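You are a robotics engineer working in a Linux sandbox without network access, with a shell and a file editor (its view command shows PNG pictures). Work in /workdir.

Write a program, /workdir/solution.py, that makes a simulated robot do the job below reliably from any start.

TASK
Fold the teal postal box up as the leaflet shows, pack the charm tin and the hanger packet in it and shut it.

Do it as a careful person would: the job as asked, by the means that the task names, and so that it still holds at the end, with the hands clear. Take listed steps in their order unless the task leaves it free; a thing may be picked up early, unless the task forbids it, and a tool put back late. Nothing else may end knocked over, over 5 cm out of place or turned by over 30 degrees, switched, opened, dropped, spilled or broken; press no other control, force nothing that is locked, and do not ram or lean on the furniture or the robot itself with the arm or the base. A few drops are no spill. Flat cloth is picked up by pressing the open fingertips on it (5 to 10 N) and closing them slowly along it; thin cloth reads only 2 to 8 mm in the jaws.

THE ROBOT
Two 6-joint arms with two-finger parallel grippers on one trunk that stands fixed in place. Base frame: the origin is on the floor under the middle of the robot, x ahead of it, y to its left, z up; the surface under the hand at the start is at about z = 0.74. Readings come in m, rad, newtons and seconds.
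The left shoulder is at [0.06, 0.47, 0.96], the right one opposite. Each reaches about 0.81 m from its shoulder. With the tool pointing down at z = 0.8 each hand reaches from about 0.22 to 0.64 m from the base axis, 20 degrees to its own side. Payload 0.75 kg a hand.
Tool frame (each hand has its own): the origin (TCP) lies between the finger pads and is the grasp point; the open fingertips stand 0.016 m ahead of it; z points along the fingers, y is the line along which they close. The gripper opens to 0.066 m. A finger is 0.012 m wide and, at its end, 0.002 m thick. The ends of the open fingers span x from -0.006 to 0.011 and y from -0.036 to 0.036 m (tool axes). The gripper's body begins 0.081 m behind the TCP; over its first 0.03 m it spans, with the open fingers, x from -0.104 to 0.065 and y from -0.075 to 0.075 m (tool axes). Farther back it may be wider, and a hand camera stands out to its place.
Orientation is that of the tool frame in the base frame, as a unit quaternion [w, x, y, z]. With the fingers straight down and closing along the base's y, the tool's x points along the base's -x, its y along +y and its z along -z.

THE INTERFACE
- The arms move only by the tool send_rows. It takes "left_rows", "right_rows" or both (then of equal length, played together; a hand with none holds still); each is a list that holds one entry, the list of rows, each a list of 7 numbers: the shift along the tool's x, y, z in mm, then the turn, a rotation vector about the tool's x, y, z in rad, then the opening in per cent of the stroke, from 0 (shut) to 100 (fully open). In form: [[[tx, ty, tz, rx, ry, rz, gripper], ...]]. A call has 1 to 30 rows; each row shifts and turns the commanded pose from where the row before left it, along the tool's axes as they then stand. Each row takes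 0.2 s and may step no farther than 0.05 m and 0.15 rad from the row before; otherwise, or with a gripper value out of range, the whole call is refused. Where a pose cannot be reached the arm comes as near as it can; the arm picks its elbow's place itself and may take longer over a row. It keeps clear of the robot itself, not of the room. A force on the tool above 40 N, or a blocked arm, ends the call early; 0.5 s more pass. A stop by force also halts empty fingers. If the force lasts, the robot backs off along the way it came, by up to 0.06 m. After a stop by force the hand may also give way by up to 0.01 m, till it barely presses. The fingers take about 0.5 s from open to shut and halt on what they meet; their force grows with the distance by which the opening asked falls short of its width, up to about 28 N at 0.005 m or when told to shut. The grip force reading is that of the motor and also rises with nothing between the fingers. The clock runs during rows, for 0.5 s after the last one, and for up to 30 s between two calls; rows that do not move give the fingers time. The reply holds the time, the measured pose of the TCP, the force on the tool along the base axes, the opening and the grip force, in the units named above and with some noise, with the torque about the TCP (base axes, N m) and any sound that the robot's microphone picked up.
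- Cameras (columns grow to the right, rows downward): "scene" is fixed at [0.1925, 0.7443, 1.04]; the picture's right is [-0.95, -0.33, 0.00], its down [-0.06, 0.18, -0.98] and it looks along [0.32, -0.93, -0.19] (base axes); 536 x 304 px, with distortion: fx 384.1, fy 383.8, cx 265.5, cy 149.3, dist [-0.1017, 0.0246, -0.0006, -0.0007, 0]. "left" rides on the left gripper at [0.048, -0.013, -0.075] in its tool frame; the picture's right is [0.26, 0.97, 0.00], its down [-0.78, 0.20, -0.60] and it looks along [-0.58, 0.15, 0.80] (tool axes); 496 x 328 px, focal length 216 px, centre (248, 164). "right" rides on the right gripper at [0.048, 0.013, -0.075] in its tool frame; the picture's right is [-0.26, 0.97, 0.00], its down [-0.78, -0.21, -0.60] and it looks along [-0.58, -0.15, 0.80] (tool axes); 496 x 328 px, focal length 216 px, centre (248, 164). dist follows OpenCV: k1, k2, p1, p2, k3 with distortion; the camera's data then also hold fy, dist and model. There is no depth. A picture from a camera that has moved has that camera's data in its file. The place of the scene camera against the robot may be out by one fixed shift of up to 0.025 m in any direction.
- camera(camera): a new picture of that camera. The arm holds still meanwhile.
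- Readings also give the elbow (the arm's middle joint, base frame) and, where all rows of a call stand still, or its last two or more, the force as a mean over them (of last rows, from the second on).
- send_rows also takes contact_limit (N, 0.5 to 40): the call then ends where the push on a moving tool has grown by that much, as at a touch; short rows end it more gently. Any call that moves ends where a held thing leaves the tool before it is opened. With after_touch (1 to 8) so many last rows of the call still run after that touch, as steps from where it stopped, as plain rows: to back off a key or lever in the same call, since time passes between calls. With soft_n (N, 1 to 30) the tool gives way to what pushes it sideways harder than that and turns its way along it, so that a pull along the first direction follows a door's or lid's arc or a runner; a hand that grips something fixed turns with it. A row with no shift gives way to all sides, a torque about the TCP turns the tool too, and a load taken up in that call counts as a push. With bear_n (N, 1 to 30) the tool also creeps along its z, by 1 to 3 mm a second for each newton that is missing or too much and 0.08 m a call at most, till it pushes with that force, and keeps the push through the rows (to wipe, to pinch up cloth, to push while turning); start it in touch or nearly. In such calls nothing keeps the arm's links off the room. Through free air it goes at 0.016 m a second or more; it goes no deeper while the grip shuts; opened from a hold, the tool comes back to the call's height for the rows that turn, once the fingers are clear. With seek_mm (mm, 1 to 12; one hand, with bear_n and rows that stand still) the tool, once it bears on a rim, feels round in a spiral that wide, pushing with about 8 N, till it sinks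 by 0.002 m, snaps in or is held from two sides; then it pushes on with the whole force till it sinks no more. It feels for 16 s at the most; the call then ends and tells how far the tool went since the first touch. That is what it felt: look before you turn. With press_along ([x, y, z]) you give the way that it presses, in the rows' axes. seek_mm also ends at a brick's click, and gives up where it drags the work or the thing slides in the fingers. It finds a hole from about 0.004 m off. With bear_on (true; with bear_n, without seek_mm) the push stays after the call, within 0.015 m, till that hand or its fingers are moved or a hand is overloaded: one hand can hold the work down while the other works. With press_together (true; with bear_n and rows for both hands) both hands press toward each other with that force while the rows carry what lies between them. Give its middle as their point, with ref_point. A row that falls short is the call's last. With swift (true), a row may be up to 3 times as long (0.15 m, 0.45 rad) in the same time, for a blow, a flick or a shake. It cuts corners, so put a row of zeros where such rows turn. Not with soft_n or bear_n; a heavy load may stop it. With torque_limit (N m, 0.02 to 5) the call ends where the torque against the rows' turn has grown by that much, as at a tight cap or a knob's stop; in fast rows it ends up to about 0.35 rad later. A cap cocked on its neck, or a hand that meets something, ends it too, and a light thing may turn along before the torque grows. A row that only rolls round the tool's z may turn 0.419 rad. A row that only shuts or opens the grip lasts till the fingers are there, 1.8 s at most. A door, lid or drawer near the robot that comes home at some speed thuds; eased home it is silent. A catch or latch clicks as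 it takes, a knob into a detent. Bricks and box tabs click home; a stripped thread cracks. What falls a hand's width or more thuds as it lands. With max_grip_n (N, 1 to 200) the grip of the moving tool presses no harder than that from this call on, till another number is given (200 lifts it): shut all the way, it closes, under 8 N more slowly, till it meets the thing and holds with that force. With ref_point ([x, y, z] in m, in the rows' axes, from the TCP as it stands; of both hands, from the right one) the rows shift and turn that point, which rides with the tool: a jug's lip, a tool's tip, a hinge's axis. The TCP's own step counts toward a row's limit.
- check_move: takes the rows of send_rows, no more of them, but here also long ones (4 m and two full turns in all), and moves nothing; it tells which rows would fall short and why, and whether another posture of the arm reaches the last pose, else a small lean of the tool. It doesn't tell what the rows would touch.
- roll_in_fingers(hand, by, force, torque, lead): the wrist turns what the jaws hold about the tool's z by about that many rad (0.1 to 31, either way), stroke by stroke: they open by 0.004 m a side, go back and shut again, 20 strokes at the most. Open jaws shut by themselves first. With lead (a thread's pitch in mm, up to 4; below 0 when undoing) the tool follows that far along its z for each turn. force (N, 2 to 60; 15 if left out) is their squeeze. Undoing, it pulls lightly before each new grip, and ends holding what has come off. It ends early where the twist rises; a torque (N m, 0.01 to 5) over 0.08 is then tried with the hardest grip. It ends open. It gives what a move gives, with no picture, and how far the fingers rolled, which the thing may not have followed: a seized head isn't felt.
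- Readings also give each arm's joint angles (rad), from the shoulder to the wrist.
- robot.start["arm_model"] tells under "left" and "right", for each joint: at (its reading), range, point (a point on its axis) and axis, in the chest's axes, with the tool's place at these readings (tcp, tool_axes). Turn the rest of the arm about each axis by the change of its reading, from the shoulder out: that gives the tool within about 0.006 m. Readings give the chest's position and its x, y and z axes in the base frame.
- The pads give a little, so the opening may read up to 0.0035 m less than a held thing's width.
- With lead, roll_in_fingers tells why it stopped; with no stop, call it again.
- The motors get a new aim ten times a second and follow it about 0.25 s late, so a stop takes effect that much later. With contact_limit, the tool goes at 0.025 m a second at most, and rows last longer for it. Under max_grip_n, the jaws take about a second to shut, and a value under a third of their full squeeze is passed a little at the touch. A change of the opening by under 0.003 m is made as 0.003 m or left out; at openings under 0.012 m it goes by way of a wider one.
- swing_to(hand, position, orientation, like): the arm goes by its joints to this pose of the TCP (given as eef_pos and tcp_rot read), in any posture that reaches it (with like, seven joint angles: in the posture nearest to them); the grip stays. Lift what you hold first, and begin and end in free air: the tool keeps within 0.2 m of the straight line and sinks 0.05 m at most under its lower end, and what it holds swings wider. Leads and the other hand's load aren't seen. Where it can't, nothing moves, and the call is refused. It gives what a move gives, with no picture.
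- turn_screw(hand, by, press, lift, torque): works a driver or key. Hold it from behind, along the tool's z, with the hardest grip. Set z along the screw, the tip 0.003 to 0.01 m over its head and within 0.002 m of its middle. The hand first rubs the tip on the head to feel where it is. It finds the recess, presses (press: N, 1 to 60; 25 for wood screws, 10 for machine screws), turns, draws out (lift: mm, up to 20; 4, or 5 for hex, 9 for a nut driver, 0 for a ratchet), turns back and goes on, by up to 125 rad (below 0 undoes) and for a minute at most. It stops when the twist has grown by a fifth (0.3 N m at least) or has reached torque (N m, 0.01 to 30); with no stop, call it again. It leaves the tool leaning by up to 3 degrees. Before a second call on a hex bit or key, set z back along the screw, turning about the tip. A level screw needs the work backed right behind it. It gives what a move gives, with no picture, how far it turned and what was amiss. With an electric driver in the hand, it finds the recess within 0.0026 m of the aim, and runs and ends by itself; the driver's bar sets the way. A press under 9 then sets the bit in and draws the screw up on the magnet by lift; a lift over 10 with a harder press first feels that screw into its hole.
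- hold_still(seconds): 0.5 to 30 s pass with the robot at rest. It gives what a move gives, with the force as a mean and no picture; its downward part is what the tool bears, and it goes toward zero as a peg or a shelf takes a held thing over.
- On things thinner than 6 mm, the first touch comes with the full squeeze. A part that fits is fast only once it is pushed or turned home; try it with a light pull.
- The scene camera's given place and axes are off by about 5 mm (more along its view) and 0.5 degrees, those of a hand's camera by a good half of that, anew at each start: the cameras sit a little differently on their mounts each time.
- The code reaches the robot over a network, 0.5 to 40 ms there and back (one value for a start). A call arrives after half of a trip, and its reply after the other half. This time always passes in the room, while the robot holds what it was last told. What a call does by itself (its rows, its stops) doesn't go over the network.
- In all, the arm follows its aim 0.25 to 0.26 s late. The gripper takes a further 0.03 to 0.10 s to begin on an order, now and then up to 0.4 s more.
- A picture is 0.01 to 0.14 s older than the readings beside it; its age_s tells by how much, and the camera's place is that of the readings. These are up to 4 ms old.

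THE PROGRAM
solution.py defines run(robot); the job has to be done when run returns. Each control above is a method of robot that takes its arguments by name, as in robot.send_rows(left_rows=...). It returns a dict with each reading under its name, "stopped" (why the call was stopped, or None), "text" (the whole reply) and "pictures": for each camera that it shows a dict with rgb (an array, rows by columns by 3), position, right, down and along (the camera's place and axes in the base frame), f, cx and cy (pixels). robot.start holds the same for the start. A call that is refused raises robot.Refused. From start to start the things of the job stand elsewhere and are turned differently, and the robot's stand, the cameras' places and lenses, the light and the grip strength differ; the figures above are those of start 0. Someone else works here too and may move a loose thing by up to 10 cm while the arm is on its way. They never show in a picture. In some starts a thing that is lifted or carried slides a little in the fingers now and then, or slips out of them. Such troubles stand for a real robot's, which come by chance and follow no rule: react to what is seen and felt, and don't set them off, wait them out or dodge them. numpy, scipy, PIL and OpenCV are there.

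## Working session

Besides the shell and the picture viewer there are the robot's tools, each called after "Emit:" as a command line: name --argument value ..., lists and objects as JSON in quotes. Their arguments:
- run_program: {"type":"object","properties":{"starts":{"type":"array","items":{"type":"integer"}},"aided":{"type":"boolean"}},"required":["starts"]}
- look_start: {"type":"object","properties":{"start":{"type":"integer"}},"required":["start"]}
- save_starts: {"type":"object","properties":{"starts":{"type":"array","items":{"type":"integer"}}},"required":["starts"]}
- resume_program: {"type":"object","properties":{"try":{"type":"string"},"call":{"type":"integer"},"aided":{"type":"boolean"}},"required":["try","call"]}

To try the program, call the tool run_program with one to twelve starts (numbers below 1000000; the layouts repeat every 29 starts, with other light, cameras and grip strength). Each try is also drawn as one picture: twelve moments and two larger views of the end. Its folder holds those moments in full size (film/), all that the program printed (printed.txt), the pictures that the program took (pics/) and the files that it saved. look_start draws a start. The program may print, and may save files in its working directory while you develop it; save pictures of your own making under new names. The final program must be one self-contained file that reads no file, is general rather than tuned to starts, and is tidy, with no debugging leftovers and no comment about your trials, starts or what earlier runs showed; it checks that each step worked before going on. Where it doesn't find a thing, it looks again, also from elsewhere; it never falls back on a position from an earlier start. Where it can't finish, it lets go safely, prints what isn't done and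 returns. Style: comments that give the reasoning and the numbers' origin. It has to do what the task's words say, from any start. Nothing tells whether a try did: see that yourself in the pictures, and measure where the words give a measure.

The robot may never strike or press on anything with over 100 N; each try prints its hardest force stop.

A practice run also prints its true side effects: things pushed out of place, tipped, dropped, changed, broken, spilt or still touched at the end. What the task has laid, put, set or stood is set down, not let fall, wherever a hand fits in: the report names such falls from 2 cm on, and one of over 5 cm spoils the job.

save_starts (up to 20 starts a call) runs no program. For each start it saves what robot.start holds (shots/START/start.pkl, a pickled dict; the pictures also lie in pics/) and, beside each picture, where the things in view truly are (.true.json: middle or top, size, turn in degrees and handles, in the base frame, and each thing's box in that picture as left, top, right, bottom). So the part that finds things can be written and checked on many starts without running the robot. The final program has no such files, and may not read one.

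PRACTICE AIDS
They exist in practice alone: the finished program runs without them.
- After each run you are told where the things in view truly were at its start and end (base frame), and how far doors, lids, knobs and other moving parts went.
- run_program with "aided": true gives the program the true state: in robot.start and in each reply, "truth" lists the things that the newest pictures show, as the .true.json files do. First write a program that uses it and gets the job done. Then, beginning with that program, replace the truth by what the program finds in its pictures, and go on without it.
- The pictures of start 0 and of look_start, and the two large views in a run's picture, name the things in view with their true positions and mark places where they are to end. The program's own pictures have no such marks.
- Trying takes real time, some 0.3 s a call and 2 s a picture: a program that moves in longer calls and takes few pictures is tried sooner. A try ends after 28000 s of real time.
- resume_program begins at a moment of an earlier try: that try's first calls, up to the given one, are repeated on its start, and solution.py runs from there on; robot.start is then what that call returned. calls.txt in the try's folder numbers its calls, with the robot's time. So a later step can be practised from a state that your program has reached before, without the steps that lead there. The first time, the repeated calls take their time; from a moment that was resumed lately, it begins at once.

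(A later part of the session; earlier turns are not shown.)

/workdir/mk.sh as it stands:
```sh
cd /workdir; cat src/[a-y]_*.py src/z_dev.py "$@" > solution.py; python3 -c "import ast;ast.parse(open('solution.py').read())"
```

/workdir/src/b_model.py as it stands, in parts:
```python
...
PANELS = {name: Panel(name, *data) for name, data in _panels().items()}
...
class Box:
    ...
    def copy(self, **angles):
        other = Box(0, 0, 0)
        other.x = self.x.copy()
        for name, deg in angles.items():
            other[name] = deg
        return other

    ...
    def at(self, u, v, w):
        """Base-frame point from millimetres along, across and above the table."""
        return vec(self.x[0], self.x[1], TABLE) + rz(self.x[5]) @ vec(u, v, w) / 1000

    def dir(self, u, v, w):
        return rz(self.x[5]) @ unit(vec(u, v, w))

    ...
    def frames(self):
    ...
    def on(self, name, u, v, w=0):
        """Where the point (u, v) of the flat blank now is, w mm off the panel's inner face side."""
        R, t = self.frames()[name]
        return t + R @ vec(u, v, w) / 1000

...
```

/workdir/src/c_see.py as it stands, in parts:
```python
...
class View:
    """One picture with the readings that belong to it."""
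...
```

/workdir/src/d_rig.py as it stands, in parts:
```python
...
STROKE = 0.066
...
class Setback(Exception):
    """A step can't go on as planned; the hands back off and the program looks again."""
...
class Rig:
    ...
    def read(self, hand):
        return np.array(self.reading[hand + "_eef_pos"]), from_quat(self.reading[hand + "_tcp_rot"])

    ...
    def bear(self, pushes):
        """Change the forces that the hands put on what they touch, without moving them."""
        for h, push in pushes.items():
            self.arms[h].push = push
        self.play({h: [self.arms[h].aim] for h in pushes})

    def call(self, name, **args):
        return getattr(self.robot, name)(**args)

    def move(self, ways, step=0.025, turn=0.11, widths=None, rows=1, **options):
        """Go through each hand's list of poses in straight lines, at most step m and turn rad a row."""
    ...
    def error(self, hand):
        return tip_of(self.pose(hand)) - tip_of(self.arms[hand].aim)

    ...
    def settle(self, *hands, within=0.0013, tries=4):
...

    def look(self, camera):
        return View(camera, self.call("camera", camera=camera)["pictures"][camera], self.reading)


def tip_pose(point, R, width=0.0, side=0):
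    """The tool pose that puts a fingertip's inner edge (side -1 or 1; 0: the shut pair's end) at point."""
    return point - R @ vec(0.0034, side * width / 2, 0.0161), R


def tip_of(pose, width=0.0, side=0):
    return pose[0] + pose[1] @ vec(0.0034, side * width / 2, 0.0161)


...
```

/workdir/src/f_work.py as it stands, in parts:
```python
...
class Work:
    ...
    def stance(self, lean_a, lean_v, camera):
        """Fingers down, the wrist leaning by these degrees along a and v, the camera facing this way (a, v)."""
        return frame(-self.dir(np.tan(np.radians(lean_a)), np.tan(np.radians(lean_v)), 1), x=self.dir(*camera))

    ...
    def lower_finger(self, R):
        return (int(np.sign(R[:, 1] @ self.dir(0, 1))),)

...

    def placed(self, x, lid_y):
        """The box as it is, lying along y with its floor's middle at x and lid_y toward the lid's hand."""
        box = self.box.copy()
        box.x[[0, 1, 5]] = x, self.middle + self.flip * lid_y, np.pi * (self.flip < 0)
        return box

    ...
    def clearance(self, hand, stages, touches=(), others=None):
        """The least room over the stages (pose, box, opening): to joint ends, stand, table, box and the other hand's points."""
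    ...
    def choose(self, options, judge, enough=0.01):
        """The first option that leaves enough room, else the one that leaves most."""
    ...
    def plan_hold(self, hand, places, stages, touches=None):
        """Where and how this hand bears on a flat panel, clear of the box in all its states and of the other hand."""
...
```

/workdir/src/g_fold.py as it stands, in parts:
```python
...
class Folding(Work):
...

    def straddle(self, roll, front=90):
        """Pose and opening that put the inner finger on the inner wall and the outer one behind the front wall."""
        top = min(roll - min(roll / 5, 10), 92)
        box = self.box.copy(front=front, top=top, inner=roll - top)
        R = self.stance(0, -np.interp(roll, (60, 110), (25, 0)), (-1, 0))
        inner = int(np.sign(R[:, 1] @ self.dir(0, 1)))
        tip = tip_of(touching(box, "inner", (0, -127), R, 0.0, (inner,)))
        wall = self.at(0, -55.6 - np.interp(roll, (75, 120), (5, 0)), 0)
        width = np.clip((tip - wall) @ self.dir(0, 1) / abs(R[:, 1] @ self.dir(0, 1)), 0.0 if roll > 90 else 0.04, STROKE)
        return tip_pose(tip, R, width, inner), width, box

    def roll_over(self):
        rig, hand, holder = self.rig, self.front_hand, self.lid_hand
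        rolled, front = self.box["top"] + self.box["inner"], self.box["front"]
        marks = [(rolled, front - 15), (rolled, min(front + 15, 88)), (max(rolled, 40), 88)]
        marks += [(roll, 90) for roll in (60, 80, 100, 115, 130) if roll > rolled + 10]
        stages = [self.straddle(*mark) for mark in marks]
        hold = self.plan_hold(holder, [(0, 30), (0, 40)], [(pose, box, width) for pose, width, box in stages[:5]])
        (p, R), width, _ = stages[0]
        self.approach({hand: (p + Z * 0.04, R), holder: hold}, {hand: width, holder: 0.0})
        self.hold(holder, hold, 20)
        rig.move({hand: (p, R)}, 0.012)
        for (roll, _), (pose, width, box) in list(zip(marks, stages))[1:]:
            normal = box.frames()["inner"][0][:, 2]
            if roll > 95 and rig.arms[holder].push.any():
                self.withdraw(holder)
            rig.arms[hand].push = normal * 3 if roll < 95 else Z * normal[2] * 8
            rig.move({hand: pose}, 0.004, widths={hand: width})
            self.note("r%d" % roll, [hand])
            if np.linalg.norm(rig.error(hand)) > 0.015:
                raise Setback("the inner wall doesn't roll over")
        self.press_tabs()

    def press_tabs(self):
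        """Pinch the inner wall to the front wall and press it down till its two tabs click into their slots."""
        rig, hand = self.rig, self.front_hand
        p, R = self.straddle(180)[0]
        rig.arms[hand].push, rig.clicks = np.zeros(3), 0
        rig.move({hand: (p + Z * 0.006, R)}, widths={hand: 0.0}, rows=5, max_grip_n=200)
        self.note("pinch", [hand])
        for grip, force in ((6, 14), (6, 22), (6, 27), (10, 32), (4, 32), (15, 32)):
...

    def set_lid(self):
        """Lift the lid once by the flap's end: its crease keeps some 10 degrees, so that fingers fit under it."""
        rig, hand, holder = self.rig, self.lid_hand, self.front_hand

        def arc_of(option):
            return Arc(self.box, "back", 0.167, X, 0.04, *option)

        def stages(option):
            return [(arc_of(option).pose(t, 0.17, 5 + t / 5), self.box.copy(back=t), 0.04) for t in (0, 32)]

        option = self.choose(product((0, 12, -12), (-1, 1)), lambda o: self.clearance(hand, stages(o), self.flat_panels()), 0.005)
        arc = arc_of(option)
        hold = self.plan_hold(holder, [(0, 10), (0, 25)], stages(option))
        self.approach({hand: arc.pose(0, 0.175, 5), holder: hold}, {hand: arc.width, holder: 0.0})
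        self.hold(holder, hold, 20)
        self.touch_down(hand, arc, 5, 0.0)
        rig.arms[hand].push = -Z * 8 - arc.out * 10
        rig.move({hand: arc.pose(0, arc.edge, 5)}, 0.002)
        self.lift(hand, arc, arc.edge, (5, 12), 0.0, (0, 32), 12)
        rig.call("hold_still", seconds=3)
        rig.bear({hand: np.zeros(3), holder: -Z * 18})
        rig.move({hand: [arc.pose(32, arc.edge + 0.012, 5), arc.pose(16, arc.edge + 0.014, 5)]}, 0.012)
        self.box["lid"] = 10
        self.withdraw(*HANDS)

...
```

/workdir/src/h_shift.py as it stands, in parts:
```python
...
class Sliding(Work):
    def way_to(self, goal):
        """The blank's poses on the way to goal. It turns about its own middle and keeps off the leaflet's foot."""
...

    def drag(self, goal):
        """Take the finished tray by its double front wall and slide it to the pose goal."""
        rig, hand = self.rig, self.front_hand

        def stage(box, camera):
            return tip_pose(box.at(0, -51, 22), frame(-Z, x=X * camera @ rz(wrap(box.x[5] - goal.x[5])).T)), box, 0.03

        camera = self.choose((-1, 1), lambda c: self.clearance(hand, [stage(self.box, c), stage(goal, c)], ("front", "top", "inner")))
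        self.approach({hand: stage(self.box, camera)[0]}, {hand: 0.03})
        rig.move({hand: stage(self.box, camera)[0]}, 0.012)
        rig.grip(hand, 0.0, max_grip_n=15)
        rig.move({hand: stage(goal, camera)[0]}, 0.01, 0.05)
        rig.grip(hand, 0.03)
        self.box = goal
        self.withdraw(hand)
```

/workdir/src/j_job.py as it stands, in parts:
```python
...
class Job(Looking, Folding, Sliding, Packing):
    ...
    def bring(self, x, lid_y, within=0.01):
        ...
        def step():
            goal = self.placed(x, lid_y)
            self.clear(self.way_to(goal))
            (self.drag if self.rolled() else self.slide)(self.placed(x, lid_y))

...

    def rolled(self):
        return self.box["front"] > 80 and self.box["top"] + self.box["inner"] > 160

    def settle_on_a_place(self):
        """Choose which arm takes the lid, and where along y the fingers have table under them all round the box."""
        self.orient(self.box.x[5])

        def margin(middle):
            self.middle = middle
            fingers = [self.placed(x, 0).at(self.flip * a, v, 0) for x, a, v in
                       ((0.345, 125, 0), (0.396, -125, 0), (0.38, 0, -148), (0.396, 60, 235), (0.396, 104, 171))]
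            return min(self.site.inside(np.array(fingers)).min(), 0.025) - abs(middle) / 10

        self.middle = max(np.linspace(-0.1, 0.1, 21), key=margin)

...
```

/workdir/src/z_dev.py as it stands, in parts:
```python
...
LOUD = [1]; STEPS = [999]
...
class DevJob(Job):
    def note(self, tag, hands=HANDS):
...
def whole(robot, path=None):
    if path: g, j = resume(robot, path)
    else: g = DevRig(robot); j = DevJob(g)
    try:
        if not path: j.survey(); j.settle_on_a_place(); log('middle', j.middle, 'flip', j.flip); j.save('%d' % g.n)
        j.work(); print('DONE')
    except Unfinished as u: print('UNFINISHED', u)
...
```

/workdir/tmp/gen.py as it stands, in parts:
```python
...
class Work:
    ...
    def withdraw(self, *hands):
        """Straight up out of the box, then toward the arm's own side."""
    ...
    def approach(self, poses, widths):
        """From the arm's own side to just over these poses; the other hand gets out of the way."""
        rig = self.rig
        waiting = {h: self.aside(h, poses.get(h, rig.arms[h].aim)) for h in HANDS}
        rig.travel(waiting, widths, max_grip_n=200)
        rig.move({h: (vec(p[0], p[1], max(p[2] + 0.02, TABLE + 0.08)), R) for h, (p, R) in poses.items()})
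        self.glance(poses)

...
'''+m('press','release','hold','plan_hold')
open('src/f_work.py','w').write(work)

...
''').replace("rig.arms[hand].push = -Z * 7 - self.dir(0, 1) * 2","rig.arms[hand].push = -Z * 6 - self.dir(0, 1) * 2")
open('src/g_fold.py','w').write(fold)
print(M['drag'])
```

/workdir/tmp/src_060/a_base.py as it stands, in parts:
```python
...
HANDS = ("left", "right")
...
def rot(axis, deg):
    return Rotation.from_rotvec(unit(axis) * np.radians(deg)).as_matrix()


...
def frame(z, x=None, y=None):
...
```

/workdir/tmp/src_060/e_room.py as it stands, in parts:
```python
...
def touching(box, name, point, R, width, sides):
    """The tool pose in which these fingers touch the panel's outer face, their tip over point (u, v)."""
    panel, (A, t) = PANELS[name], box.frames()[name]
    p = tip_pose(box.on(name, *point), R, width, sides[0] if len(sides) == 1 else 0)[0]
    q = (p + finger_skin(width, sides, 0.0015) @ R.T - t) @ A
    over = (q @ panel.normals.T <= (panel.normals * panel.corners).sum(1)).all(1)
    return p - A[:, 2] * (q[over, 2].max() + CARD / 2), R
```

```bash
cd /workdir; python3 - <<'E'
p='src/g_fold.py';s=open(p).read()
a=s.index('    def straddle(');b=s.index('    def set_lid(')
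s=s[:a]+'''    def straddle(self, roll, front=90):
        """Pose and opening that put the inner finger on the inner wall and the outer one behind the front wall."""
        top = min(roll - max(min(roll / 5, 10), self.box["inner"]), 92)
        box = self.box.copy(front=front, top=top, inner=roll - top)
        R = self.stance(0, -np.interp(roll, (60, 110), (25, 0)), (-1, 0))
        inner = int(np.sign(R[:, 1] @ self.dir(0, 1)))
        tip = tip_of(touching(box, "inner", (0, -127), R, 0.0, (inner,)))
        wall = self.at(0, -55.6 - np.interp(roll, (75, 105), (5, 0)), 0)
        width = np.clip((tip - wall) @ self.dir(0, 1) / abs(R[:, 1] @ self.dir(0, 1)), 0.0 if roll > 90 else 0.04, STROKE)
        return tip_pose(tip, R, width, inner), box, width

    def roll_over(self):
        rig, hand, holder = self.rig, self.front_hand, self.lid_hand
        rolled, front = self.box["top"] + self.box["inner"], self.box["front"]
        if rolled < 60:
            stages = [self.straddle(*mark) for mark in ((rolled, front - 15), (rolled, min(front + 15, 88)), (max(rolled, 40), 88))]
        else:
            R = self.stance(0, -25, (-1, 0))
            boxes = [self.box.copy(front=angle) for angle in (front - 15, (front + 90) / 2, 92)]
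            stages = [(touching(box, "front", (0, -87), R, STROKE, (-self.lower_finger(R)[0],)), box, STROKE) for box in boxes]
            stages.append(self.straddle(rolled - 15))
        stages += [self.straddle(roll) for roll in (60, 80, 100, 115, 130, 145, 160, 170) if roll > rolled + 10]
        hold = self.plan_hold(holder, [(0, 30), (0, 40)], stages[:3 if rolled > 60 else 5])
        (p, R), _, width = stages[0]
        self.approach({hand: (p + Z * 0.04, R), holder: hold}, {hand: width, holder: 0.0})
        self.hold(holder, hold, 20)
        rig.move({hand: (p, R)}, 0.012)
        for pose, box, width in stages[1:]:
            roll = box["top"] + box["inner"]
            if width == STROKE:
                rig.arms[hand].push = box.frames()["front"][0][:, 2] * 6
            elif roll < 90:
                rig.arms[hand].push = box.frames()["inner"][0][:, 2] * 3
            else:
                if rig.arms[holder].push.any():
                    self.withdraw(holder)
                rig.arms[hand].push = -Z * np.interp(roll, (100, 145), (7, 10))
            rig.squeeze(hand, pose, width - 0.002 * (roll > 135))
            self.note("r%d" % roll, [hand])
            if np.linalg.norm(rig.error(hand)) > 0.015:
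                raise Setback("the inner wall doesn't roll over")
        self.press_tabs()

    def press_tabs(self):
        """Pinch the inner wall to the front wall. Tilting the hand then lowers the inner finger alone, which takes the
        inner wall down with it till its two tabs click into their slots."""
        rig, hand = self.rig, self.front_hand
        tip, rig.clicks = tip_of(self.straddle(180)[0]) + Z * 0.002, 0
        for grip, force in ((16, 10), (12, 16), (22, 16), (28, 22)):
            if rig.clicks < 2:
                for lean in (-5, 0, 4, 8, 11):
                    rig.arms[hand].push = -Z * (force if lean >= 0 else 6)
                    rig.squeeze(hand, tip_pose(tip, self.stance(0, lean, (-1, 0))), 0.0, max_grip_n=grip)
                    self.note("tabs%d w%.1f" % (rig.clicks, rig.width(hand) * 1e3), [hand])
        rig.call("hold_still", seconds=4)
        rig.arms[hand].push = np.zeros(3)
        rig.squeeze(hand, tip_pose(tip, self.stance(0, 0, (-1, 0))), 0.03 if rig.clicks else STROKE)
        self.box["front"], self.box["top"], self.box["inner"] = (90, 82, 98) if rig.clicks else (53, 55, 58)
        self.withdraw(*HANDS)

'''+s[b:]
open(p,'w').write(s)
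p='src/d_rig.py';s=open(p).read()
s=s.replace('''    def look(self, camera):
        return View(''','''    def squeeze(self, hand, pose, width, **options):
        """A slow move with card between the jaws. As the card gives way, the robot may take it for lost and stop."""
        push = self.arms[hand].push
        try:
            self.move({hand: pose}, 0.004, widths={hand: width}, rows=3, **options)
        except Stopped as stop:
            if "left the tool" not in str(stop):
                raise
            self.arms[hand].push = push
            self.move({hand: pose}, 0.004, widths={hand: width}, rows=3, **options)

    def look(self, camera):
        return View(''')
open(p,'w').write(s)
E
cat > tmp/e.py <<'E'
def run(robot):
    LOUD[0]=2;STEPS[0]=14;whole(robot,'066_start10/ck_582.pkl')
E
sh mk.sh tmp/e.py
```

```text
(no output)
```

Emit:
resume_program --try "066_start10" --call 582 --aided true

```text
start 10: the program ran to its end; ended at 1065 s after 347 calls; force stops 0; side effects: none; picture: runs/069_start10/film.png
truly, at the start (base frame, m): teal postal box middle [0.332, -0.012, 0.741], turned -106.0 degrees; charm tin middle [0.35, 0.272, 0.748], turned -37.0 degrees; teal postal box inside top [0.333, -0.012, 0.743], turned -106.0 degrees; hanger packet middle [0.331, -0.245, 0.748], turned -1.0 degrees; teal postal box left side middle [0.358, 0.081, 0.741], turned to 0.0 degrees (shut 90.0, open 0.0); teal postal box left front ear middle [0.285, 0.101, 0.741], turned to -0.0 degrees (shut 90.0, open 0.0); teal postal box right back ear middle [0.376, -0.124, 0.741], turned to 0.0 degrees (shut 90.0, open 0.0); teal postal box left back ear middle [0.428, 0.061, 0.741], turned to 0.0 degrees (shut 90.0, open 0.0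); teal postal box right lid wing middle [0.448, -0.133, 0.741], turned to 0.0 degrees (shut 90.0, open 0.0); teal postal box front wall middle [0.261, 0.008, 0.741], turned to -0.0 degrees (shut 90.0, open 0.0); teal postal box right side middle [0.306, -0.104, 0.741], turned to 0.0 degrees (shut 90.0, open 0.0); teal postal box wall top middle [0.239, 0.014, 0.741], turned to -0.0 degrees (shut 90.0, open 0.0); teal postal box inner wall middle [0.217, 0.02, 0.741], turned to 0.0 degrees (shut 90.0, open 0.0); teal postal box back wall middle [0.403, -0.032, 0.741], turned to -0.0 degrees (shut 90.0, open 0.0); teal postal box lid middle [0.469, -0.05, 0.741], turned to -0.0 degrees (shut 90.0, open 0.0); teal postal box left lid wing middle [0.494, 0.032, 0.741], turned to 0.0 degrees (shut 90.0, open 0.0)
truly, at the end (base frame, m): teal postal box middle [0.379, -0.073, 0.742], turned -178.0 degrees; charm tin middle [0.35, 0.272, 0.748], turned -37.0 degrees; teal postal box inside top [0.379, -0.074, 0.743], turned -178.0 degrees; hanger packet middle [0.241, -0.26, 0.748], turned -1.0 degrees; teal postal box inner wall middle [0.377, -0.001, 0.792], turned to 41.6 degrees (shut 90.0, open 0.0); teal postal box wall top middle [0.376, 0.01, 0.773], turned to 36.6 degrees (shut 90.0, open 0.0); teal postal box left front ear middle [0.429, -0.019, 0.76], turned to 88.4 degrees (shut 90.0, open 0.0); teal postal box lid flap middle [0.387, -0.275, 0.772], turned to 0.8 degrees (shut 90.0, open 0.0); teal postal box front wall middle [0.377, -0.005, 0.755], turned to 45.0 degrees (shut 90.0, open 0.0); teal postal box lid middle [0.385, -0.213, 0.755], turned to 15.7 degrees (shut 90.0, open 0.0); teal postal box right front ear middle [0.326, -0.023, 0.76],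 turned to 88.8 degrees (shut 90.0, open 0.0); teal postal box left side middle [0.455, -0.07, 0.761], turned to 92.2 degrees (shut 90.0, open 0.0); teal postal box left lid wing middle [0.471, -0.212, 0.755], turned to 0.1 degrees (shut 90.0, open 0.0); teal postal box left back ear middle [0.435, -0.122, 0.76], turned to 87.7 degrees (shut 90.0, open 0.0); teal postal box back wall middle [0.382, -0.146, 0.742], turned to -0.1 degrees (shut 90.0, open 0.0); teal postal box right back ear middle [0.328, -0.127, 0.76], turned to 85.9 degrees (shut 90.0, open 0.0)
truly, parts that move: teal postal box left side turns from 90 (shut) to 0 (open) degrees: 0 at the start, 0 to 92.5 on the way, 92.2 at the end; teal postal box left front ear turns from 90 (shut) to 0 (open) degrees: -0 at the start, -0 to 134.5 on the way, 88.4 at the end; teal postal box right back ear turns from 90 (shut) to 0 (open) degrees: 0 at the start, 0 to 85.9 on the way, 85.9 at the end; teal postal box left back ear turns from 90 (shut) to 0 (open) degrees: 0 at the start, 0 to 88.2 on the way, 87.7 at the end; teal postal box right lid wing turns from 90 (shut) to 0 (open) degrees: 0 at the start, 0 to 0.1 on the way, 0.1 at the end; teal postal box front wall turns from 90 (shut) to 0 (open) degrees: -0 at the start, -0 to 91.4 on the way, 45 at the end; teal postal box right side turns from 90 (shut) to 0 (open) degrees: 0 at the start, 0 to 92.5 on the way, 92.1 at the end; teal postal box wall top turns from 90 (shut) to 0 (open) degrees: -0 at the start, -0 to 98.5 on the way, 36.6 at the end
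folding the inner wall: the inner wall doesn't roll over
sliding the box into reach: no two places on the blank are in reach
sliding the box into reach: no two places on the blank are in reach
sliding the box into reach: no two places on the blank are in reach
sliding the box into reach: no two places on the blank are in reach
sliding the box into reach: no two places on the blank are in reach
sliding the box into reach: no two places on the blank are in reach
sliding the box into reach: no two places on the blank are in reach
sliding the box into reach: no two places on the blank are in reach
sliding the box into reach: no two places on the blank are in reach
UNFINISHED folding the inner wall
```

```bash
cd /workdir; grep -v "^     k" runs/069_start10/log.txt | cut -c1-170 | head -90
```

```text
== folding the inner wall #582
  chose ((0, 40), 35, 0, -45) 0.011
r110   #594 F [ -6.9 -31.6  47.2] e[-6.9  4.5  1.3] F[3 5 0] front=75 back=2 tilt2
r110   #596 F [ -5.9 -22.9  48.8] e[-5.9  1.7  0.8] F[ 4  9 -4] (0.365 0.010 -177) front=91 tilt3
r95    #599 F [ -6.1 -44.4  35.1] e[-6.2 -4.3 -7. ] F[ 3  3 -3] (0.365 -0.002 -177) front=53 top=25 inner=101 back=1 fearR=119 fearL=124 tilt4
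r130   #601 F [ -3.8 -45.   25.5] e[-3.9 -4.1 -0.5] F[  5   7 -14] (0.367 -0.004 -177) front=56 top=23 sideR=92 fearR=128 sideL=92 fearL=134 
r145   #603 F [ -3.7 -45.2  25.4] e[-3.7 -2.   6.2] F[  8  11 -24] top=25 fearR=127 fearL=133 
r160   #605 F [ -3.7 -45.4  25.2] e[-3.7  0.9 10.2] F[  8  11 -28] front=55 top=26 inner=100 fearR=121 fearL=127 
r170   #607 F [ -3.7 -45.7  25. ] e[-3.7  2.8 11.4] F[  8   9 -28] fearR=116 fearL=123 
tabs0 w35.0#609 F [ -3.9 -47.7  24.2] e[-3.9  3.2  9.3] F[  7   8 -22] front=52 top=27 fearR=103 fearL=109 tilt3
  #610 ['stopped in row 3 (left hand): the held thing left the tool; the commanded pose is now the measured one']
tabs0 w17.6#612 F [ -2.7 -52.7  13.8] e[-2.7 -1.8 -1.1] F[  2   3 -11] (0.369 -0.009 -177) front=46 top=42 inner=40 back=-1 fearR=91 fearL=89 
tabs0 w17.6#614 F [ -2.4 -51.8  15. ] e[-2.4 -0.9  0.1] F[  2   3 -12] front=50 
tabs0 w17.4#616 F [ -2.2 -50.4  16.3] e[-2.2  0.6  1.3] F[  2   2 -13] front=54 
tabs0 w17.2#618 F [ -1.8 -49.5  17.1] e[-1.8  1.4  2.2] F[  1   1 -13] front=57 
tabs0 w16.4#620 F [ -2.2 -52.4  13.3] e[-2.2 -1.5 -1.6] F[ 1  2 -6] front=44 top=38 
tabs0 w16.0#622 F [ -1.6 -51.4  15.1] e[-1.6 -0.5  0.1] F[  2   2 -18] front=49 inner=38 
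tabs0 w15.8#624 F [ -1.7 -50.4  15.9] e[-1.7  0.5  0.9] F[  1   1 -18] front=53 
tabs0 w15.8#626 F [ -1.2 -49.2  17.3] e[-1.2  1.7  2.4] F[  1   1 -19] front=57 
tabs0 w15.8#628 F [ -1.1 -48.2  18.1] e[-1.1  2.7  3.1] F[  1   0 -19] front=60 
tabs0 w12.4#630 F [ -2.3 -50.2  15.3] e[-2.3  0.7  0.4] F[ 1  1 -7] (0.371 -0.007 -176) front=54 top=28 inner=33 
tabs0 w12.2#632 F [ -2.  -49.6  16.4] e[-2.   1.4  1.5] F[  1   1 -18] front=59 
tabs0 w12.2#634 F [ -1.7 -48.4  17.2] e[-1.7  2.5  2.2] F[  1   0 -18] front=62 
tabs0 w12.2#636 F [ -1.5 -47.6  18.1] e[-1.5  3.3  3.1] F[  1  -1 -19] front=66 
tabs0 w12.2#638 F [ -1.6 -46.7  18.9] e[-1.6  4.2  4. ] F[  0  -1 -19] front=68 
tabs0 w12.2#640 F [ -2.3 -50.7  15.4] e[-2.3  0.2  0.4] F[ 2  2 -8] front=54 
tabs0 w12.0#642 F [ -1.8 -50.   16.7] e[-1.8  0.9  1.7] F[  2   2 -25] front=59 
tabs0 w12.0#644 F [ -1.6 -49.2  17.5] e[-1.6  1.7  2.6] F[  1   1 -26] front=62 
tabs0 w12.0#646 F [ -1.5 -48.3  18.3] e[-1.5  2.6  3.3] F[  1   0 -26] front=66 
tabs0 w12.0#648 F [ -1.5 -47.3  18.9] e[-1.5  3.6  3.9] F[  1   0 -26] front=69 inner=32 
  fit [ 3.2 -3.5] -0.1 m0.67
  inspect #659 (0.372 -0.014 -176) front=49 top=38 inner=46 
== folding the inner wall #659
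  chose ((0, 40), 35, 0, -45) 0.011
r83    #671 F [ -2.8 -30.   49.9] e[-2.8  7.   4.5] F[-1  1  2] front=78 back=3 tilt3
r83    #673 F [ -1.8 -23.3  48.4] e[-1.8  1.3  0.5] F[ 1  6 -1] (0.372 -0.016 -176) front=91 tilt2
r68    #675 F [  0.5 -47.6  46.2] e[ 0.4 -1.7 -4.5] F[-2 -2  3] (0.376 -0.021 -179) front=65 top=47 inner=55 back=0 
r100   #678 F [  2.6 -40.7  41.8] e[ 2.6 -1.5  2.5] F[  1   3 -11] (0.376 -0.040 -179) front=40 top=59 inner=69 fearR=92 sideL=91 
r115   #680 F [  3.4 -38.5  43.3] e[ 3.4  0.7 10.8] F[  3   6 -20] front=42 top=56 inner=72 fearR=101 fearL=100 
r130   #682 F [  3.4 -35.   42.3] e[ 3.4  5.8 17.7] F[  3   5 -26] front=43 top=53 inner=75 fearR=106 fearL=106 
!! folding the inner wall: the inner wall doesn't roll over
  fit [ 2.4 -3.6] -0.2 m0.76
  inspect #691 front=45 top=49 inner=59 fearR=91 fearL=89 
== folding the inner wall #691
  chose ((0, 40), 35, 0, -45) 0.011
r108   #703 F [ -3.  -31.5  49.7] e[-3.1  6.7  4.9] F[0 2 1] front=74 back=4 tilt4
r108   #705 F [ -2.2 -23.1  49. ] e[-2.3  1.5  1.1] F[ 1  7 -2] front=91 tilt3
r93    #708 F [ -3.1 -43.6  35.1] e[-3.2 -3.  -8.1] F[ 0 -1 -1] (0.375 -0.054 -179) front=51 top=25 inner=101 fearR=111 fearL=115 tilt4
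r130   #710 F [ -0.6 -43.1  25.2] e[-0.6 -2.1 -0.8] F[  2   3 -10] (0.377 -0.057 -179) front=56 top=24 back=0 fearR=126 sideL=92 fearL=131 
r145   #712 F [ -0.3 -43.3  25.1] e[-0.4 -0.   5.9] F[  4   5 -18] top=25 fearR=124 fearL=129 
r160   #714 F [ -0.4 -43.5  25. ] e[-0.4  2.8 10. ] F[  4   5 -21] fearR=119 fearL=124 
r170   #716 F [ -0.3 -43.6  24.8] e[-0.4  4.9 11.4] F[  3   3 -21] front=54 fearR=117 fearL=122 
tabs0 w34.8#718 F [ -0.7 -46.3  23.8] e[-0.7  4.6  9. ] F[  3   3 -15] front=53 top=26 inner=100 fearR=105 fearL=110 tilt3
tabs0 w23.2#720 F [ -1.3 -54.2  10.4] e[-1.3 -3.3 -4.4] F[ 1  2 -8] (0.377 -0.062 -179) front=32 top=56 inner=50 fearR=91 fearL=89 
tabs0 w21.8#722 F [ -0.8 -53.4  12.8] e[-0.8 -2.5 -2.1] F[  1   2 -10] front=37 top=54 inner=47 
tabs0 w21.8#724 F [ -0.6 -52.5  14. ] e[-0.6 -1.6 -0.8] F[  1   2 -11] front=40 
tabs0 w21.8#726 F [ -0.3 -51.3  15.3] e[-0.3 -0.4  0.4] F[  1   1 -11] front=43 
tabs0 w16.0#728 F [ -1.3 -53.7  14.4] e[-1.3 -2.8 -0.4] F[ 3  5 -9] front=38 top=44 inner=36 
tabs0 w15.2#730 F [ -0.2 -52.1  16.3] e[-0.2 -1.1  1.5] F[  2   3 -19] front=43 inner=35 
tabs0 w15.2#732 F [  0.1 -51.   17.8] e[ 0.1 -0.1  3. ] F[  2   3 -20] (0.377 -0.064 -179) front=46 
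tabs0 w15.2#734 F [  0.1 -49.8  19.1] e[0.  1.1 4.2] F[  1   2 -20] front=50 
tabs0 w15.2#736 F [  0.5 -49.1  20. ] e[0.4 1.9 5.2] F[  1   1 -21] front=52 
tabs0 w9.2#738 F [ -0.5 -49.3  21.1] e[-0.5  1.6  6.3] F[  3   4 -14] top=30 inner=24 
tabs0 w9.0#740 F [ -0.3 -48.2  22.7] e[-0.3  2.7  7.9] F[  3   3 -25] front=57 
tabs0 w9.0#742 F [  0.  -46.7  23.7] e[0.  4.3 8.9] F[  2   1 -24] front=60 
tabs0 w9.0#744 F [  0.3 -45.1  24.6] e[0.3 5.8 9.8] F[  0  -1 -23] front=64 
tabs0 w9.0#746 F [  0.1 -44.4  25.3] e[ 0.1  6.5 10.5] F[  0  -2 -23] front=66 
tabs0 w8.6#748 F [ -0.6 -49.   22. ] e[-0.6  1.9  7.2] F[  4   5 -15] front=54 top=28 
tabs0 w8.6#750 F [ -0.2 -47.5  23.2] e[-0.2  3.4  8.4] F[  2   3 -30] front=58 
tabs0 w8.6#752 F [ -0.1 -46.5  24.1] e[-0.1  4.4  9.3] F[  2   2 -30] front=61 
tabs0 w8.6#754 F [ -0.2 -45.   25.2] e[-0.2  5.9 10.4] F[  1   0 -30] front=65 
tabs0 w8.6#756 F [  0.2 -44.1  25.6] e[ 0.2  6.8 10.8] F[  0  -2 -29] front=67 
  fit [ 2.4 -3.8] 0.1 m0.72
  inspect #766 (0.379 -0.066 -179) front=44 top=37 inner=40 
== folding the inner wall #766
== sliding the box into reach #766
!! sliding the box into reach: no two places on the blank are in reach
  fit [ 1.9 -4.2] 0.1 m0.67
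  inspect #775 
== sliding the box into reach #775
!! sliding the box into reach: no two places on the blank are in reach
  fit [ 1.9 -4.3] 0.1 m0.66
  inspect #784 
== sliding the box into reach #784
!! sliding the box into reach: no two places on the blank are in reach
  fit [ 2.  -4.2] 0.1 m0.67
  inspect #793 
== sliding the box into reach #793
!! sliding the box into reach: no two places on the blank are in reach
  fit [ 2.2 -4.1] 0.1 m0.66
```

```bash
cd /workdir; python3 - <<'E'
p='src/g_fold.py';s=open(p).read()
s=s.replace("R = self.stance(0, -np.interp(roll, (60, 110), (25, 0)), (-1, 0))\n        inner","R = self.stance(0, -np.interp(roll, (100, 150), (25, 0)), (-1, 0))\n        inner")
s=s.replace("wall = self.at(0, -55.6 - np.interp(roll, (75, 105), (5, 0)), 0)","wall = self.at(0, -55.6 - np.interp(roll, (75, 105), (5, 0)) * (self.box[\"top\"] < 25), 0)")
s=s.replace("0.0 if roll > 90 else 0.04, STROKE)","0.0 if roll > 90 or self.box[\"top\"] > 25 else 0.04, STROKE)")
s=s.replace("        if rolled < 60:\n            stages","        if self.box[\"top\"] < 25:\n            stages")
s=s.replace("stages.append(self.straddle(rolled - 15))","stages.append(self.straddle(rolled - 5))")
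s=s.replace("stages[:3 if rolled > 60 else 5])","[s for s in stages if s[2] == STROKE or s[1][\"top\"] + s[1][\"inner\"] < 90])")
s=s.replace("if np.linalg.norm(rig.error(hand)) > 0.015:\n                raise Setback(\"the inner wall","if np.linalg.norm(rig.error(hand)) > 0.014 or rig.width(hand) > width + 0.009:\n                raise Setback(\"the inner wall")
s=s.replace('''rig.width(hand) * 1e3), [hand])
        rig.call("hold_still", seconds=4)''','''rig.width(hand) * 1e3), [hand])
            if rig.width(hand) > 0.017:
                raise Setback("the inner wall doesn't come up to the front wall")
        rig.call("hold_still", seconds=4)''')
open(p,'w').write(s)
p='src/h_shift.py';s=open(p).read()
a=s.index('    def drag(')
s=s[:a]+'''    def handles(self):
        """Upright walls that can be pinched: panel and place on it, in mm."""
        sides = [("side" + tag, (s * 100, 0, 0)) for tag, s in (("R", 1), ("L", -1)) if 75 < self.box["side" + tag] < 110]
        return [("front", (0, -76, 3.3))] * self.rolled() + sides

    def drag(self, goal):
        """Take the box by an upright wall and slide it to the pose goal."""
        rig = self.rig
        way = self.way_to(goal)

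        def stage(box, option):
            (name, point), lean, hand, camera = option
            A = box.frames()[name][0]
            R = frame(-rot(A[:, 2], lean) @ A @ PANELS[name].outward, y=camera * A[:, 2])
            return tip_pose(box.on(name, *point), R), box, 0.03

        def judge(option):
            return self.clearance(option[2], [stage(box, option) for box in (way[0], way[-1])], [option[0][0], "top", "inner"])

        option = self.choose(product(self.handles(), (0, 25, -25), (self.front_hand, self.lid_hand), (-1, 1)), judge)
        hand, poses = option[2], [stage(box, option)[0] for box in way]
        self.approach({hand: poses[0]}, {hand: 0.03})
        rig.move({hand: poses[0]}, 0.012)
        rig.settle(hand, tries=2)
        rig.grip(hand, 0.0, max_grip_n=12)
        rig.move({hand: poses[1:]}, 0.01, 0.05)
        rig.settle(hand, within=0.002, tries=2)
        rig.grip(hand, 0.03)
        self.box = way[-1]
        self.withdraw(hand)
'''
open(p,'w').write(s)
p='src/j_job.py';s=open(p).read()
s=s.replace("(self.drag if self.rolled() else self.slide)","(self.drag if self.handles() else self.slide)")
a=s.index('    def rolled(');b=s.index('    def settle_on')
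r=s[a:b];s=s[:a]+s[b:]
open(p,'w').write(s)
p='src/f_work.py';s=open(p).read()
s=s.replace("    def placed(",r+"    def placed(")
open(p,'w').write(s)
E
cat > tmp/e.py <<'E'
def run(robot):
    LOUD[0]=2;STEPS[0]=2;whole(robot,'066_start10/ck_582.pkl')
E
sh mk.sh tmp/e.py
```

```text
(no output)
```

Emit:
resume_program --try "066_start10" --call 582 --aided true

```text
start 10: the program ran to its end; ended at 817 s after 66 calls; force stops 0; side effects: none; picture: runs/070_start10/film.png
truly, at the start (base frame, m): teal postal box middle [0.332, -0.012, 0.741], turned -106.0 degrees; charm tin middle [0.35, 0.272, 0.748], turned -37.0 degrees; teal postal box inside top [0.333, -0.012, 0.743], turned -106.0 degrees; hanger packet middle [0.331, -0.245, 0.748], turned -1.0 degrees; teal postal box left side middle [0.358, 0.081, 0.741], turned to 0.0 degrees (shut 90.0, open 0.0); teal postal box left front ear middle [0.285, 0.101, 0.741], turned to -0.0 degrees (shut 90.0, open 0.0); teal postal box right back ear middle [0.376, -0.124, 0.741], turned to 0.0 degrees (shut 90.0, open 0.0); teal postal box left back ear middle [0.428, 0.061, 0.741], turned to 0.0 degrees (shut 90.0, open 0.0); teal postal box right lid wing middle [0.448, -0.133, 0.741], turned to 0.0 degrees (shut 90.0, open 0.0); teal postal box front wall middle [0.261, 0.008, 0.741], turned to -0.0 degrees (shut 90.0, open 0.0); teal postal box right side middle [0.306, -0.104, 0.741], turned to 0.0 degrees (shut 90.0, open 0.0); teal postal box wall top middle [0.239, 0.014, 0.741], turned to -0.0 degrees (shut 90.0, open 0.0); teal postal box inner wall middle [0.217, 0.02, 0.741], turned to 0.0 degrees (shut 90.0, open 0.0); teal postal box back wall middle [0.403, -0.032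, 0.741], turned to -0.0 degrees (shut 90.0, open 0.0); teal postal box lid middle [0.469, -0.05, 0.741], turned to -0.0 degrees (shut 90.0, open 0.0); teal postal box left lid wing middle [0.494, 0.032, 0.741], turned to 0.0 degrees (shut 90.0, open 0.0)
truly, at the end (base frame, m): teal postal box middle [0.368, -0.026, 0.742], turned 179.0 degrees; charm tin middle [0.35, 0.272, 0.748], turned -37.0 degrees; teal postal box inside top [0.368, -0.028, 0.743], turned 179.0 degrees; hanger packet middle [0.241, -0.26, 0.748], turned -1.0 degrees; teal postal box inner wall middle [0.369, 0.034, 0.787], turned to 61.7 degrees (shut 90.0, open 0.0); teal postal box wall top middle [0.37, 0.052, 0.776], turned to 40.5 degrees (shut 90.0, open 0.0); teal postal box lid middle [0.366, -0.166, 0.755], turned to 15.7 degrees (shut 90.0, open 0.0); teal postal box lid flap middle [0.365, -0.228, 0.772], turned to 0.9 degrees (shut 90.0, open 0.0); teal postal box front wall middle [0.369, 0.04, 0.757], turned to 52.6 degrees (shut 90.0, open 0.0); teal postal box left front ear middle [0.421, 0.025, 0.76], turned to 88.6 degrees (shut 90.0, open 0.0); teal postal box left back ear middle [0.421, -0.078, 0.76], turned to 87.9 degrees (shut 90.0, open 0.0); teal postal box right front ear middle [0.318, 0.025, 0.76], turned to 92.3 degrees (shut 90.0, open 0.0); teal postal box left lid wing middle [0.452, -0.17, 0.755], turned to 0.1 degrees (shut 90.0, open 0.0); teal postal box right back ear middle [0.314, -0.077, 0.76], turned to 85.9 degrees (shut 90.0, open 0.0); teal postal box back wall middle [0.367, -0.1, 0.742], turned to -0.0 degrees (shut 90.0, open 0.0); teal postal box right lid wing middle [0.28, -0.167, 0.755], turned to 0.1 degrees (shut 90.0, open 0.0)
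truly, parts that move: teal postal box left side turns from 90 (shut) to 0 (open) degrees: 0 at the start, 0 to 92.5 on the way, 92.3 at the end; teal postal box left front ear turns from 90 (shut) to 0 (open) degrees: -0 at the start, -0 to 117 on the way, 88.6 at the end; teal postal box right back ear turns from 90 (shut) to 0 (open) degrees: 0 at the start, 0 to 85.9 on the way, 85.9 at the end; teal postal box left back ear turns from 90 (shut) to 0 (open) degrees: 0 at the start, 0 to 88 on the way, 87.9 at the end; teal postal box right lid wing turns from 90 (shut) to 0 (open) degrees: 0 at the start, 0 to 0.1 on the way, 0.1 at the end; teal postal box front wall turns from 90 (shut) to 0 (open) degrees: -0 at the start, -0 to 90.6 on the way, 52.6 at the end; teal postal box right side turns from 90 (shut) to 0 (open) degrees: 0 at the start, 0 to 92.6 on the way, 92.3 at the end; teal postal box wall top turns from 90 (shut) to 0 (open) degrees: -0 at the start, -0 to 53 on the way, 40.5 at the end
folding the inner wall: the inner wall doesn't roll over
folding the inner wall: the inner wall doesn't roll over
UNFINISHED dev limit
```

```bash
cd /workdir; grep -v "^     k" runs/070_start10/log.txt | cut -c1-150 | head -50
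```

```text
== folding the inner wall #582
  chose ((0, 40), 35, 0, -45) 0.011
r110   #594 F [ -6.2 -31.7  47.6] e[-6.2  4.4  1.7] F[3 6 0] (0.365 0.010 -176) front=74 back=2 tilt2
r110   #596 F [ -5.6 -23.1  49. ] e[-5.7  1.4  1. ] F[ 4 10 -5] front=91 tilt3
r105   #599 F [ -5.5 -39.4  31.1] e[-5.5 -0.1 -1. ] F[  4   3 -10] (0.365 -0.008 -178) front=51 top=34 inner=92 back=1 fearR=112 fearL=117 
r130   #601 F [ -4.9 -39.5  28.1] e[-5.   1.5  4.7] F[  6   7 -19] front=55 top=14 inner=111 fearR=108 fearL=114 
r145   #603 F [ -4.8 -41.8  23.8] e[-4.9  1.5  5.1] F[  6   6 -20] (0.365 -0.010 -178) front=50 top=25 inner=101 fearR=107 fearL=112 
!! folding the inner wall: the inner wall doesn't roll over
  fit [ 2.9 -2.9] 0.2 m0.72
  inspect #613 top=29 inner=60 fearR=91 fearL=89 
== folding the inner wall #613
  chose ((0, 40), 35, 0, -45) 0.011
r89    #625 F [ -6.2 -31.9  49.2] e[-6.2  4.9  3.6] F[ 4  7 -3] front=73 back=3 tilt3
r89    #627 F [ -5.6 -23.1  49.7] e[-5.6  1.5  1.7] F[ 4 11 -5] front=91 tilt3
r84    #629 F [ -2.5 -46.1  39.2] e[-2.5 -5.9 -4. ] F[ 4  7 -5] (0.369 -0.017 180) front=69 top=47 inner=65 back=0 
r100   #632 F [ -2.3 -45.4  34.2] e[-2.3 -6.  -0.3] F[  7  12 -16] (0.368 -0.022 179) front=61 top=52 inner=72 
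r115   #634 F [ -0.3 -40.8  34.6] e[-0.4 -1.2  5.7] F[  6   9 -20] (0.370 -0.024 180) front=66 top=47 inner=78 sideR=92 fearR=103 sideL=92 
r130   #636 F [ -0.3 -39.3  36.7] e[-0.3  1.7 13. ] F[  8  12 -28] front=69 top=35 inner=89 
r145   #638 F [  0.1 -37.2  38.2] e[ 0.1  6.1 19.2] F[  7  10 -33] front=75 top=12 inner=111 
!! folding the inner wall: the inner wall doesn't roll over
  fit [ 3.5 -3.7] -0.3 m0.73
  inspect #648 (0.368 -0.026 179) front=53 top=40 inner=62 fearR=92 
== folding the inner wall #648
!! UNFINISHED dev limit
```

```bash
cd /workdir; python3 - <<'E'
p='src/g_fold.py';s=open(p).read()
a=s.index('    def straddle(');b=s.index('    def press_tabs(')
s=s[:a]+'''    def straddle(self, roll, front=90, gap=0):
        """Pose, box and opening that put the inner finger on the inner wall and the outer one gap mm behind the front wall."""
        top = min(roll - max(min(roll / 5, 10), self.box["inner"]), 92)
        box = self.box.copy(front=front, top=top, inner=roll - top)
        R = self.stance(0, -np.interp(roll, (110, 155), (25, 0)), (-1, 0))
        inner = self.lower_finger(R)
        tip = tip_of(touching(box, "inner", (0, -127), R, 0.0, inner))
        width = (tip - self.at(0, -55.6 - gap, 0)) @ self.dir(0, 1) / abs(R[:, 1] @ self.dir(0, 1))
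        width = np.clip(width, 0.04 * (gap > 0), STROKE)
        return tip_pose(tip, R, width, *inner), box, width

    def roll_over(self):
        """Raise the front wall and roll wall top and inner wall over. The spring of the front wall is borne by the
        inner finger at first; where the wall is hooked from an earlier go, the outer finger has to bear it."""
        rig, hand, holder = self.rig, self.front_hand, self.lid_hand
        rolled, front, inward = self.box["top"] + self.box["inner"], self.box["front"], self.dir(0, 1)
        if self.box["top"] < 25:
            marks = (rolled, front - 15), (rolled, min(front + 15, 88)), (max(rolled, 40), 88), (60, 90), (80, 90)
            held = [(stage, stage[1].frames()["inner"][0][:, 2] * 4) for stage in (self.straddle(*mark, 5) for mark in marks)]
            held.append((self.straddle(100), -Z * 7))
        else:
            R = self.stance(0, -25, (-1, 0))
            held = [((touching(box, "front", (0, -85), R, STROKE, (-self.lower_finger(R)[0],)), box, STROKE), inward * 7)
                    for box in (self.box.copy(front=angle) for angle in (front - 15, (front + 90) / 2, 92))]
            held += [(self.straddle(rolled - 5), inward * 7), (self.straddle(rolled + 12), inward * 5 - Z * 7)]
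        rolled = held[-1][0][1]["top"] + held[-1][0][1]["inner"]
        free = [(self.straddle(roll), -Z * 9) for roll in (115, 130, 145, 160, 170) if roll > rolled + 5]
        hold = self.plan_hold(holder, [(0, 30), (0, 40)], [stage for stage, _ in held])
        (p, R), _, width = held[0][0]
        self.approach({hand: (p + Z * 0.04, R), holder: hold}, {hand: width, holder: 0.0})
        self.hold(holder, hold, 22)
        rig.move({hand: (p, R)}, 0.012)
        for stages in (held[1:], free):
            for (pose, box, width), rig.arms[hand].push in stages:
                rig.squeeze(hand, pose, width - 0.002 * (width < 0.028))
                self.note("r%d" % (box["top"] + box["inner"]), [hand])
                if np.linalg.norm(rig.error(hand)) > 0.014 or rig.width(hand) > width + 0.009:
                    raise Setback("the inner wall doesn't roll over")
            if stages is not free:
                rig.arms[hand].push = -Z * 8
                self.withdraw(holder)
        self.press_tabs()

'''+s[b:]
s=s.replace("                rig.arms[hand].push = -Z * 8\n                self.withdraw(holder)","                rig.bear({hand: -Z * 8})\n                self.withdraw(holder)")
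open(p,'w').write(s)
E
cat > tmp/e.py <<'E'
def run(robot):
    LOUD[0]=2;STEPS[0]=1;whole(robot,'066_start10/ck_582.pkl')
E
sh mk.sh tmp/e.py
```

```text
(no output)
```

Emit:
resume_program --try "066_start10" --call 582 --aided true

```text
start 10: the program ran to its end; ended at 796 s after 48 calls; force stops 0; side effects: none; picture: runs/071_start10/film.png
truly, at the start (base frame, m): teal postal box middle [0.332, -0.012, 0.741], turned -106.0 degrees; charm tin middle [0.35, 0.272, 0.748], turned -37.0 degrees; teal postal box inside top [0.333, -0.012, 0.743], turned -106.0 degrees; hanger packet middle [0.331, -0.245, 0.748], turned -1.0 degrees; teal postal box left side middle [0.358, 0.081, 0.741], turned to 0.0 degrees (shut 90.0, open 0.0); teal postal box left front ear middle [0.285, 0.101, 0.741], turned to -0.0 degrees (shut 90.0, open 0.0); teal postal box right back ear middle [0.376, -0.124, 0.741], turned to 0.0 degrees (shut 90.0, open 0.0); teal postal box left back ear middle [0.428, 0.061, 0.741], turned to 0.0 degrees (shut 90.0, open 0.0); teal postal box right lid wing middle [0.448, -0.133, 0.741], turned to 0.0 degrees (shut 90.0, open 0.0); teal postal box front wall middle [0.261, 0.008, 0.741], turned to -0.0 degrees (shut 90.0, open 0.0); teal postal box right side middle [0.306, -0.104, 0.741], turned to 0.0 degrees (shut 90.0, open 0.0); teal postal box wall top middle [0.239, 0.014, 0.741], turned to -0.0 degrees (shut 90.0, open 0.0); teal postal box inner wall middle [0.217, 0.02, 0.741], turned to 0.0 degrees (shut 90.0, open 0.0); teal postal box back wall middle [0.403, -0.032, 0.741], turned to -0.0 degrees (shut 90.0, open 0.0); teal postal box lid middle [0.469, -0.05, 0.741], turned to -0.0 degrees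 (shut 90.0, open 0.0); teal postal box left lid wing middle [0.494, 0.032, 0.741], turned to 0.0 degrees (shut 90.0, open 0.0)
truly, at the end (base frame, m): teal postal box middle [0.374, 0.015, 0.742], turned -177.0 degrees; charm tin middle [0.35, 0.272, 0.748], turned -37.0 degrees; teal postal box inside top [0.374, 0.014, 0.743], turned -177.0 degrees; hanger packet middle [0.241, -0.26, 0.748], turned -1.0 degrees; teal postal box wall top middle [0.371, 0.066, 0.781], turned to 79.1 degrees (shut 90.0, open 0.0); teal postal box lid flap middle [0.386, -0.186, 0.772], turned to 0.9 degrees (shut 90.0, open 0.0); teal postal box inner wall middle [0.371, 0.062, 0.763], turned to 99.6 degrees (shut 90.0, open 0.0); teal postal box front wall middle [0.37, 0.07, 0.761], turned to 89.3 degrees (shut 90.0, open 0.0); teal postal box lid middle [0.382, -0.125, 0.755], turned to 15.7 degrees (shut 90.0, open 0.0); teal postal box left side middle [0.45, 0.02, 0.761], turned to 90.3 degrees (shut 90.0, open 0.0); teal postal box left lid wing middle [0.468, -0.122, 0.755], turned to 0.1 degrees (shut 90.0, open 0.0); teal postal box right lid wing middle [0.296, -0.132, 0.755], turned to 0.1 degrees (shut 90.0, open 0.0); teal postal box left back ear middle [0.431, -0.033, 0.761], turned to 87.9 degrees (shut 90.0, open 0.0); teal postal box right back ear middle [0.323, -0.04, 0.761], turned to 85.9 degrees (shut 90.0, open 0.0); teal postal box back wall middle [0.378, -0.058, 0.742], turned to -0.0 degrees (shut 90.0, open 0.0); teal postal box right side middle [0.298, 0.011, 0.761], turned to 90.7 degrees (shut 90.0, open 0.0)
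truly, parts that move: teal postal box left side turns from 90 (shut) to 0 (open) degrees: 0 at the start, 0 to 90.3 on the way, 90.3 at the end; teal postal box left front ear turns from 90 (shut) to 0 (open) degrees: -0 at the start, -0 to 88.5 on the way, 88.5 at the end; teal postal box right back ear turns from 90 (shut) to 0 (open) degrees: 0 at the start, 0 to 85.9 on the way, 85.9 at the end; teal postal box left back ear turns from 90 (shut) to 0 (open) degrees: 0 at the start, 0 to 88 on the way, 87.9 at the end; teal postal box right lid wing turns from 90 (shut) to 0 (open) degrees: 0 at the start, 0 to 0.1 on the way, 0.1 at the end; teal postal box front wall turns from 90 (shut) to 0 (open) degrees: -0 at the start, -0 to 90.7 on the way, 89.3 at the end; teal postal box right side turns from 90 (shut) to 0 (open) degrees: 0 at the start, 0 to 90.8 on the way, 90.7 at the end; teal postal box wall top turns from 90 (shut) to 0 (open) degrees: -0 at the start, -0 to 79.5 on the way, 79.1 at the end
UNFINISHED dev limit
```

```bash
cd /workdir; grep -v "^     k" runs/071_start10/log.txt | cut -c1-150 | head -50
```

```text
== folding the inner wall #582
  chose ((0, 40), 35, 0, -45) 0.011
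r110   #594 F [ -6.1 -30.3  46.4] e[-6.1  5.2  2.5] F[ 3  7 -2] (0.364 0.009 -177) front=75 back=2 tilt2
r110   #596 F [ -5.5 -22.3  48. ] e[-5.5  2.4  2. ] F[ 4 10 -5] front=91 tilt2
r105   #598 F [ -3.6 -34.8  35.5] e[-3.7  4.5  4.3] F[ 3  8 -5] (0.370 0.003 -180) front=84 back=0 fearR=91 
r122   #600 F [ -5.5 -36.9  24.4] e[-5.5  3.2 -0.2] F[ 2  4 -7] front=80 top=58 inner=75 
r130   #604 F [ -5.6 -47.3  13.1] e[-5.7 -6.4 -9.2] F[ 2  2 -3] (0.369 0.012 180) front=86 top=66 inner=84 fearR=89 
r145   #606 F [ -5.4 -49.4   9.5] e[-5.5 -6.1 -8.5] F[ 2  3 -4] (0.370 0.015 -179) front=88 top=73 inner=89 
r160   #608 F [ -5.4 -50.2   8.3] e[-5.4 -3.8 -6.7] F[ 2  2 -5] (0.372 0.013 -177) top=74 inner=97 
r170   #610 F [ -6.  -52.    8.5] e[-6.  -3.4 -5.2] F[ 3  3 -7] front=89 top=72 inner=101 
tabs0 w8.4#612 F [ -5.9 -56.7   7.9] e[-5.9 -5.7 -7. ] F[ 3  4 -3] (0.371 0.017 -177) inner=109 tilt4
tabs0 w8.4#614 F [ -4.2 -58.1   8. ] e[-4.2 -7.1 -6.9] F[ 3  5 -7] (0.373 0.018 -177) 
tabs0 w8.8#616 F [ -3.8 -57.8   7.6] e[-3.8 -6.9 -7.3] F[ 2  4 -6] front=90 top=77 inner=104 
  #617 ['heard: click, click']
tabs2 w9.6#618 F [ -3.2 -56.9   7.7] e[-3.2 -6.  -7.3] F[ 2  3 -5] top=80 inner=101 
tabs2 w10.2#620 F [ -2.9 -55.6   9.9] e[-2.9 -4.7 -5. ] F[ 2  4 -8] (0.374 0.015 -177) tilt1
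  fit [ 2.1 -4.2] 0.4 m0.81
  inspect #630 inner=100 
== folding a wing #630
!! UNFINISHED dev limit
```

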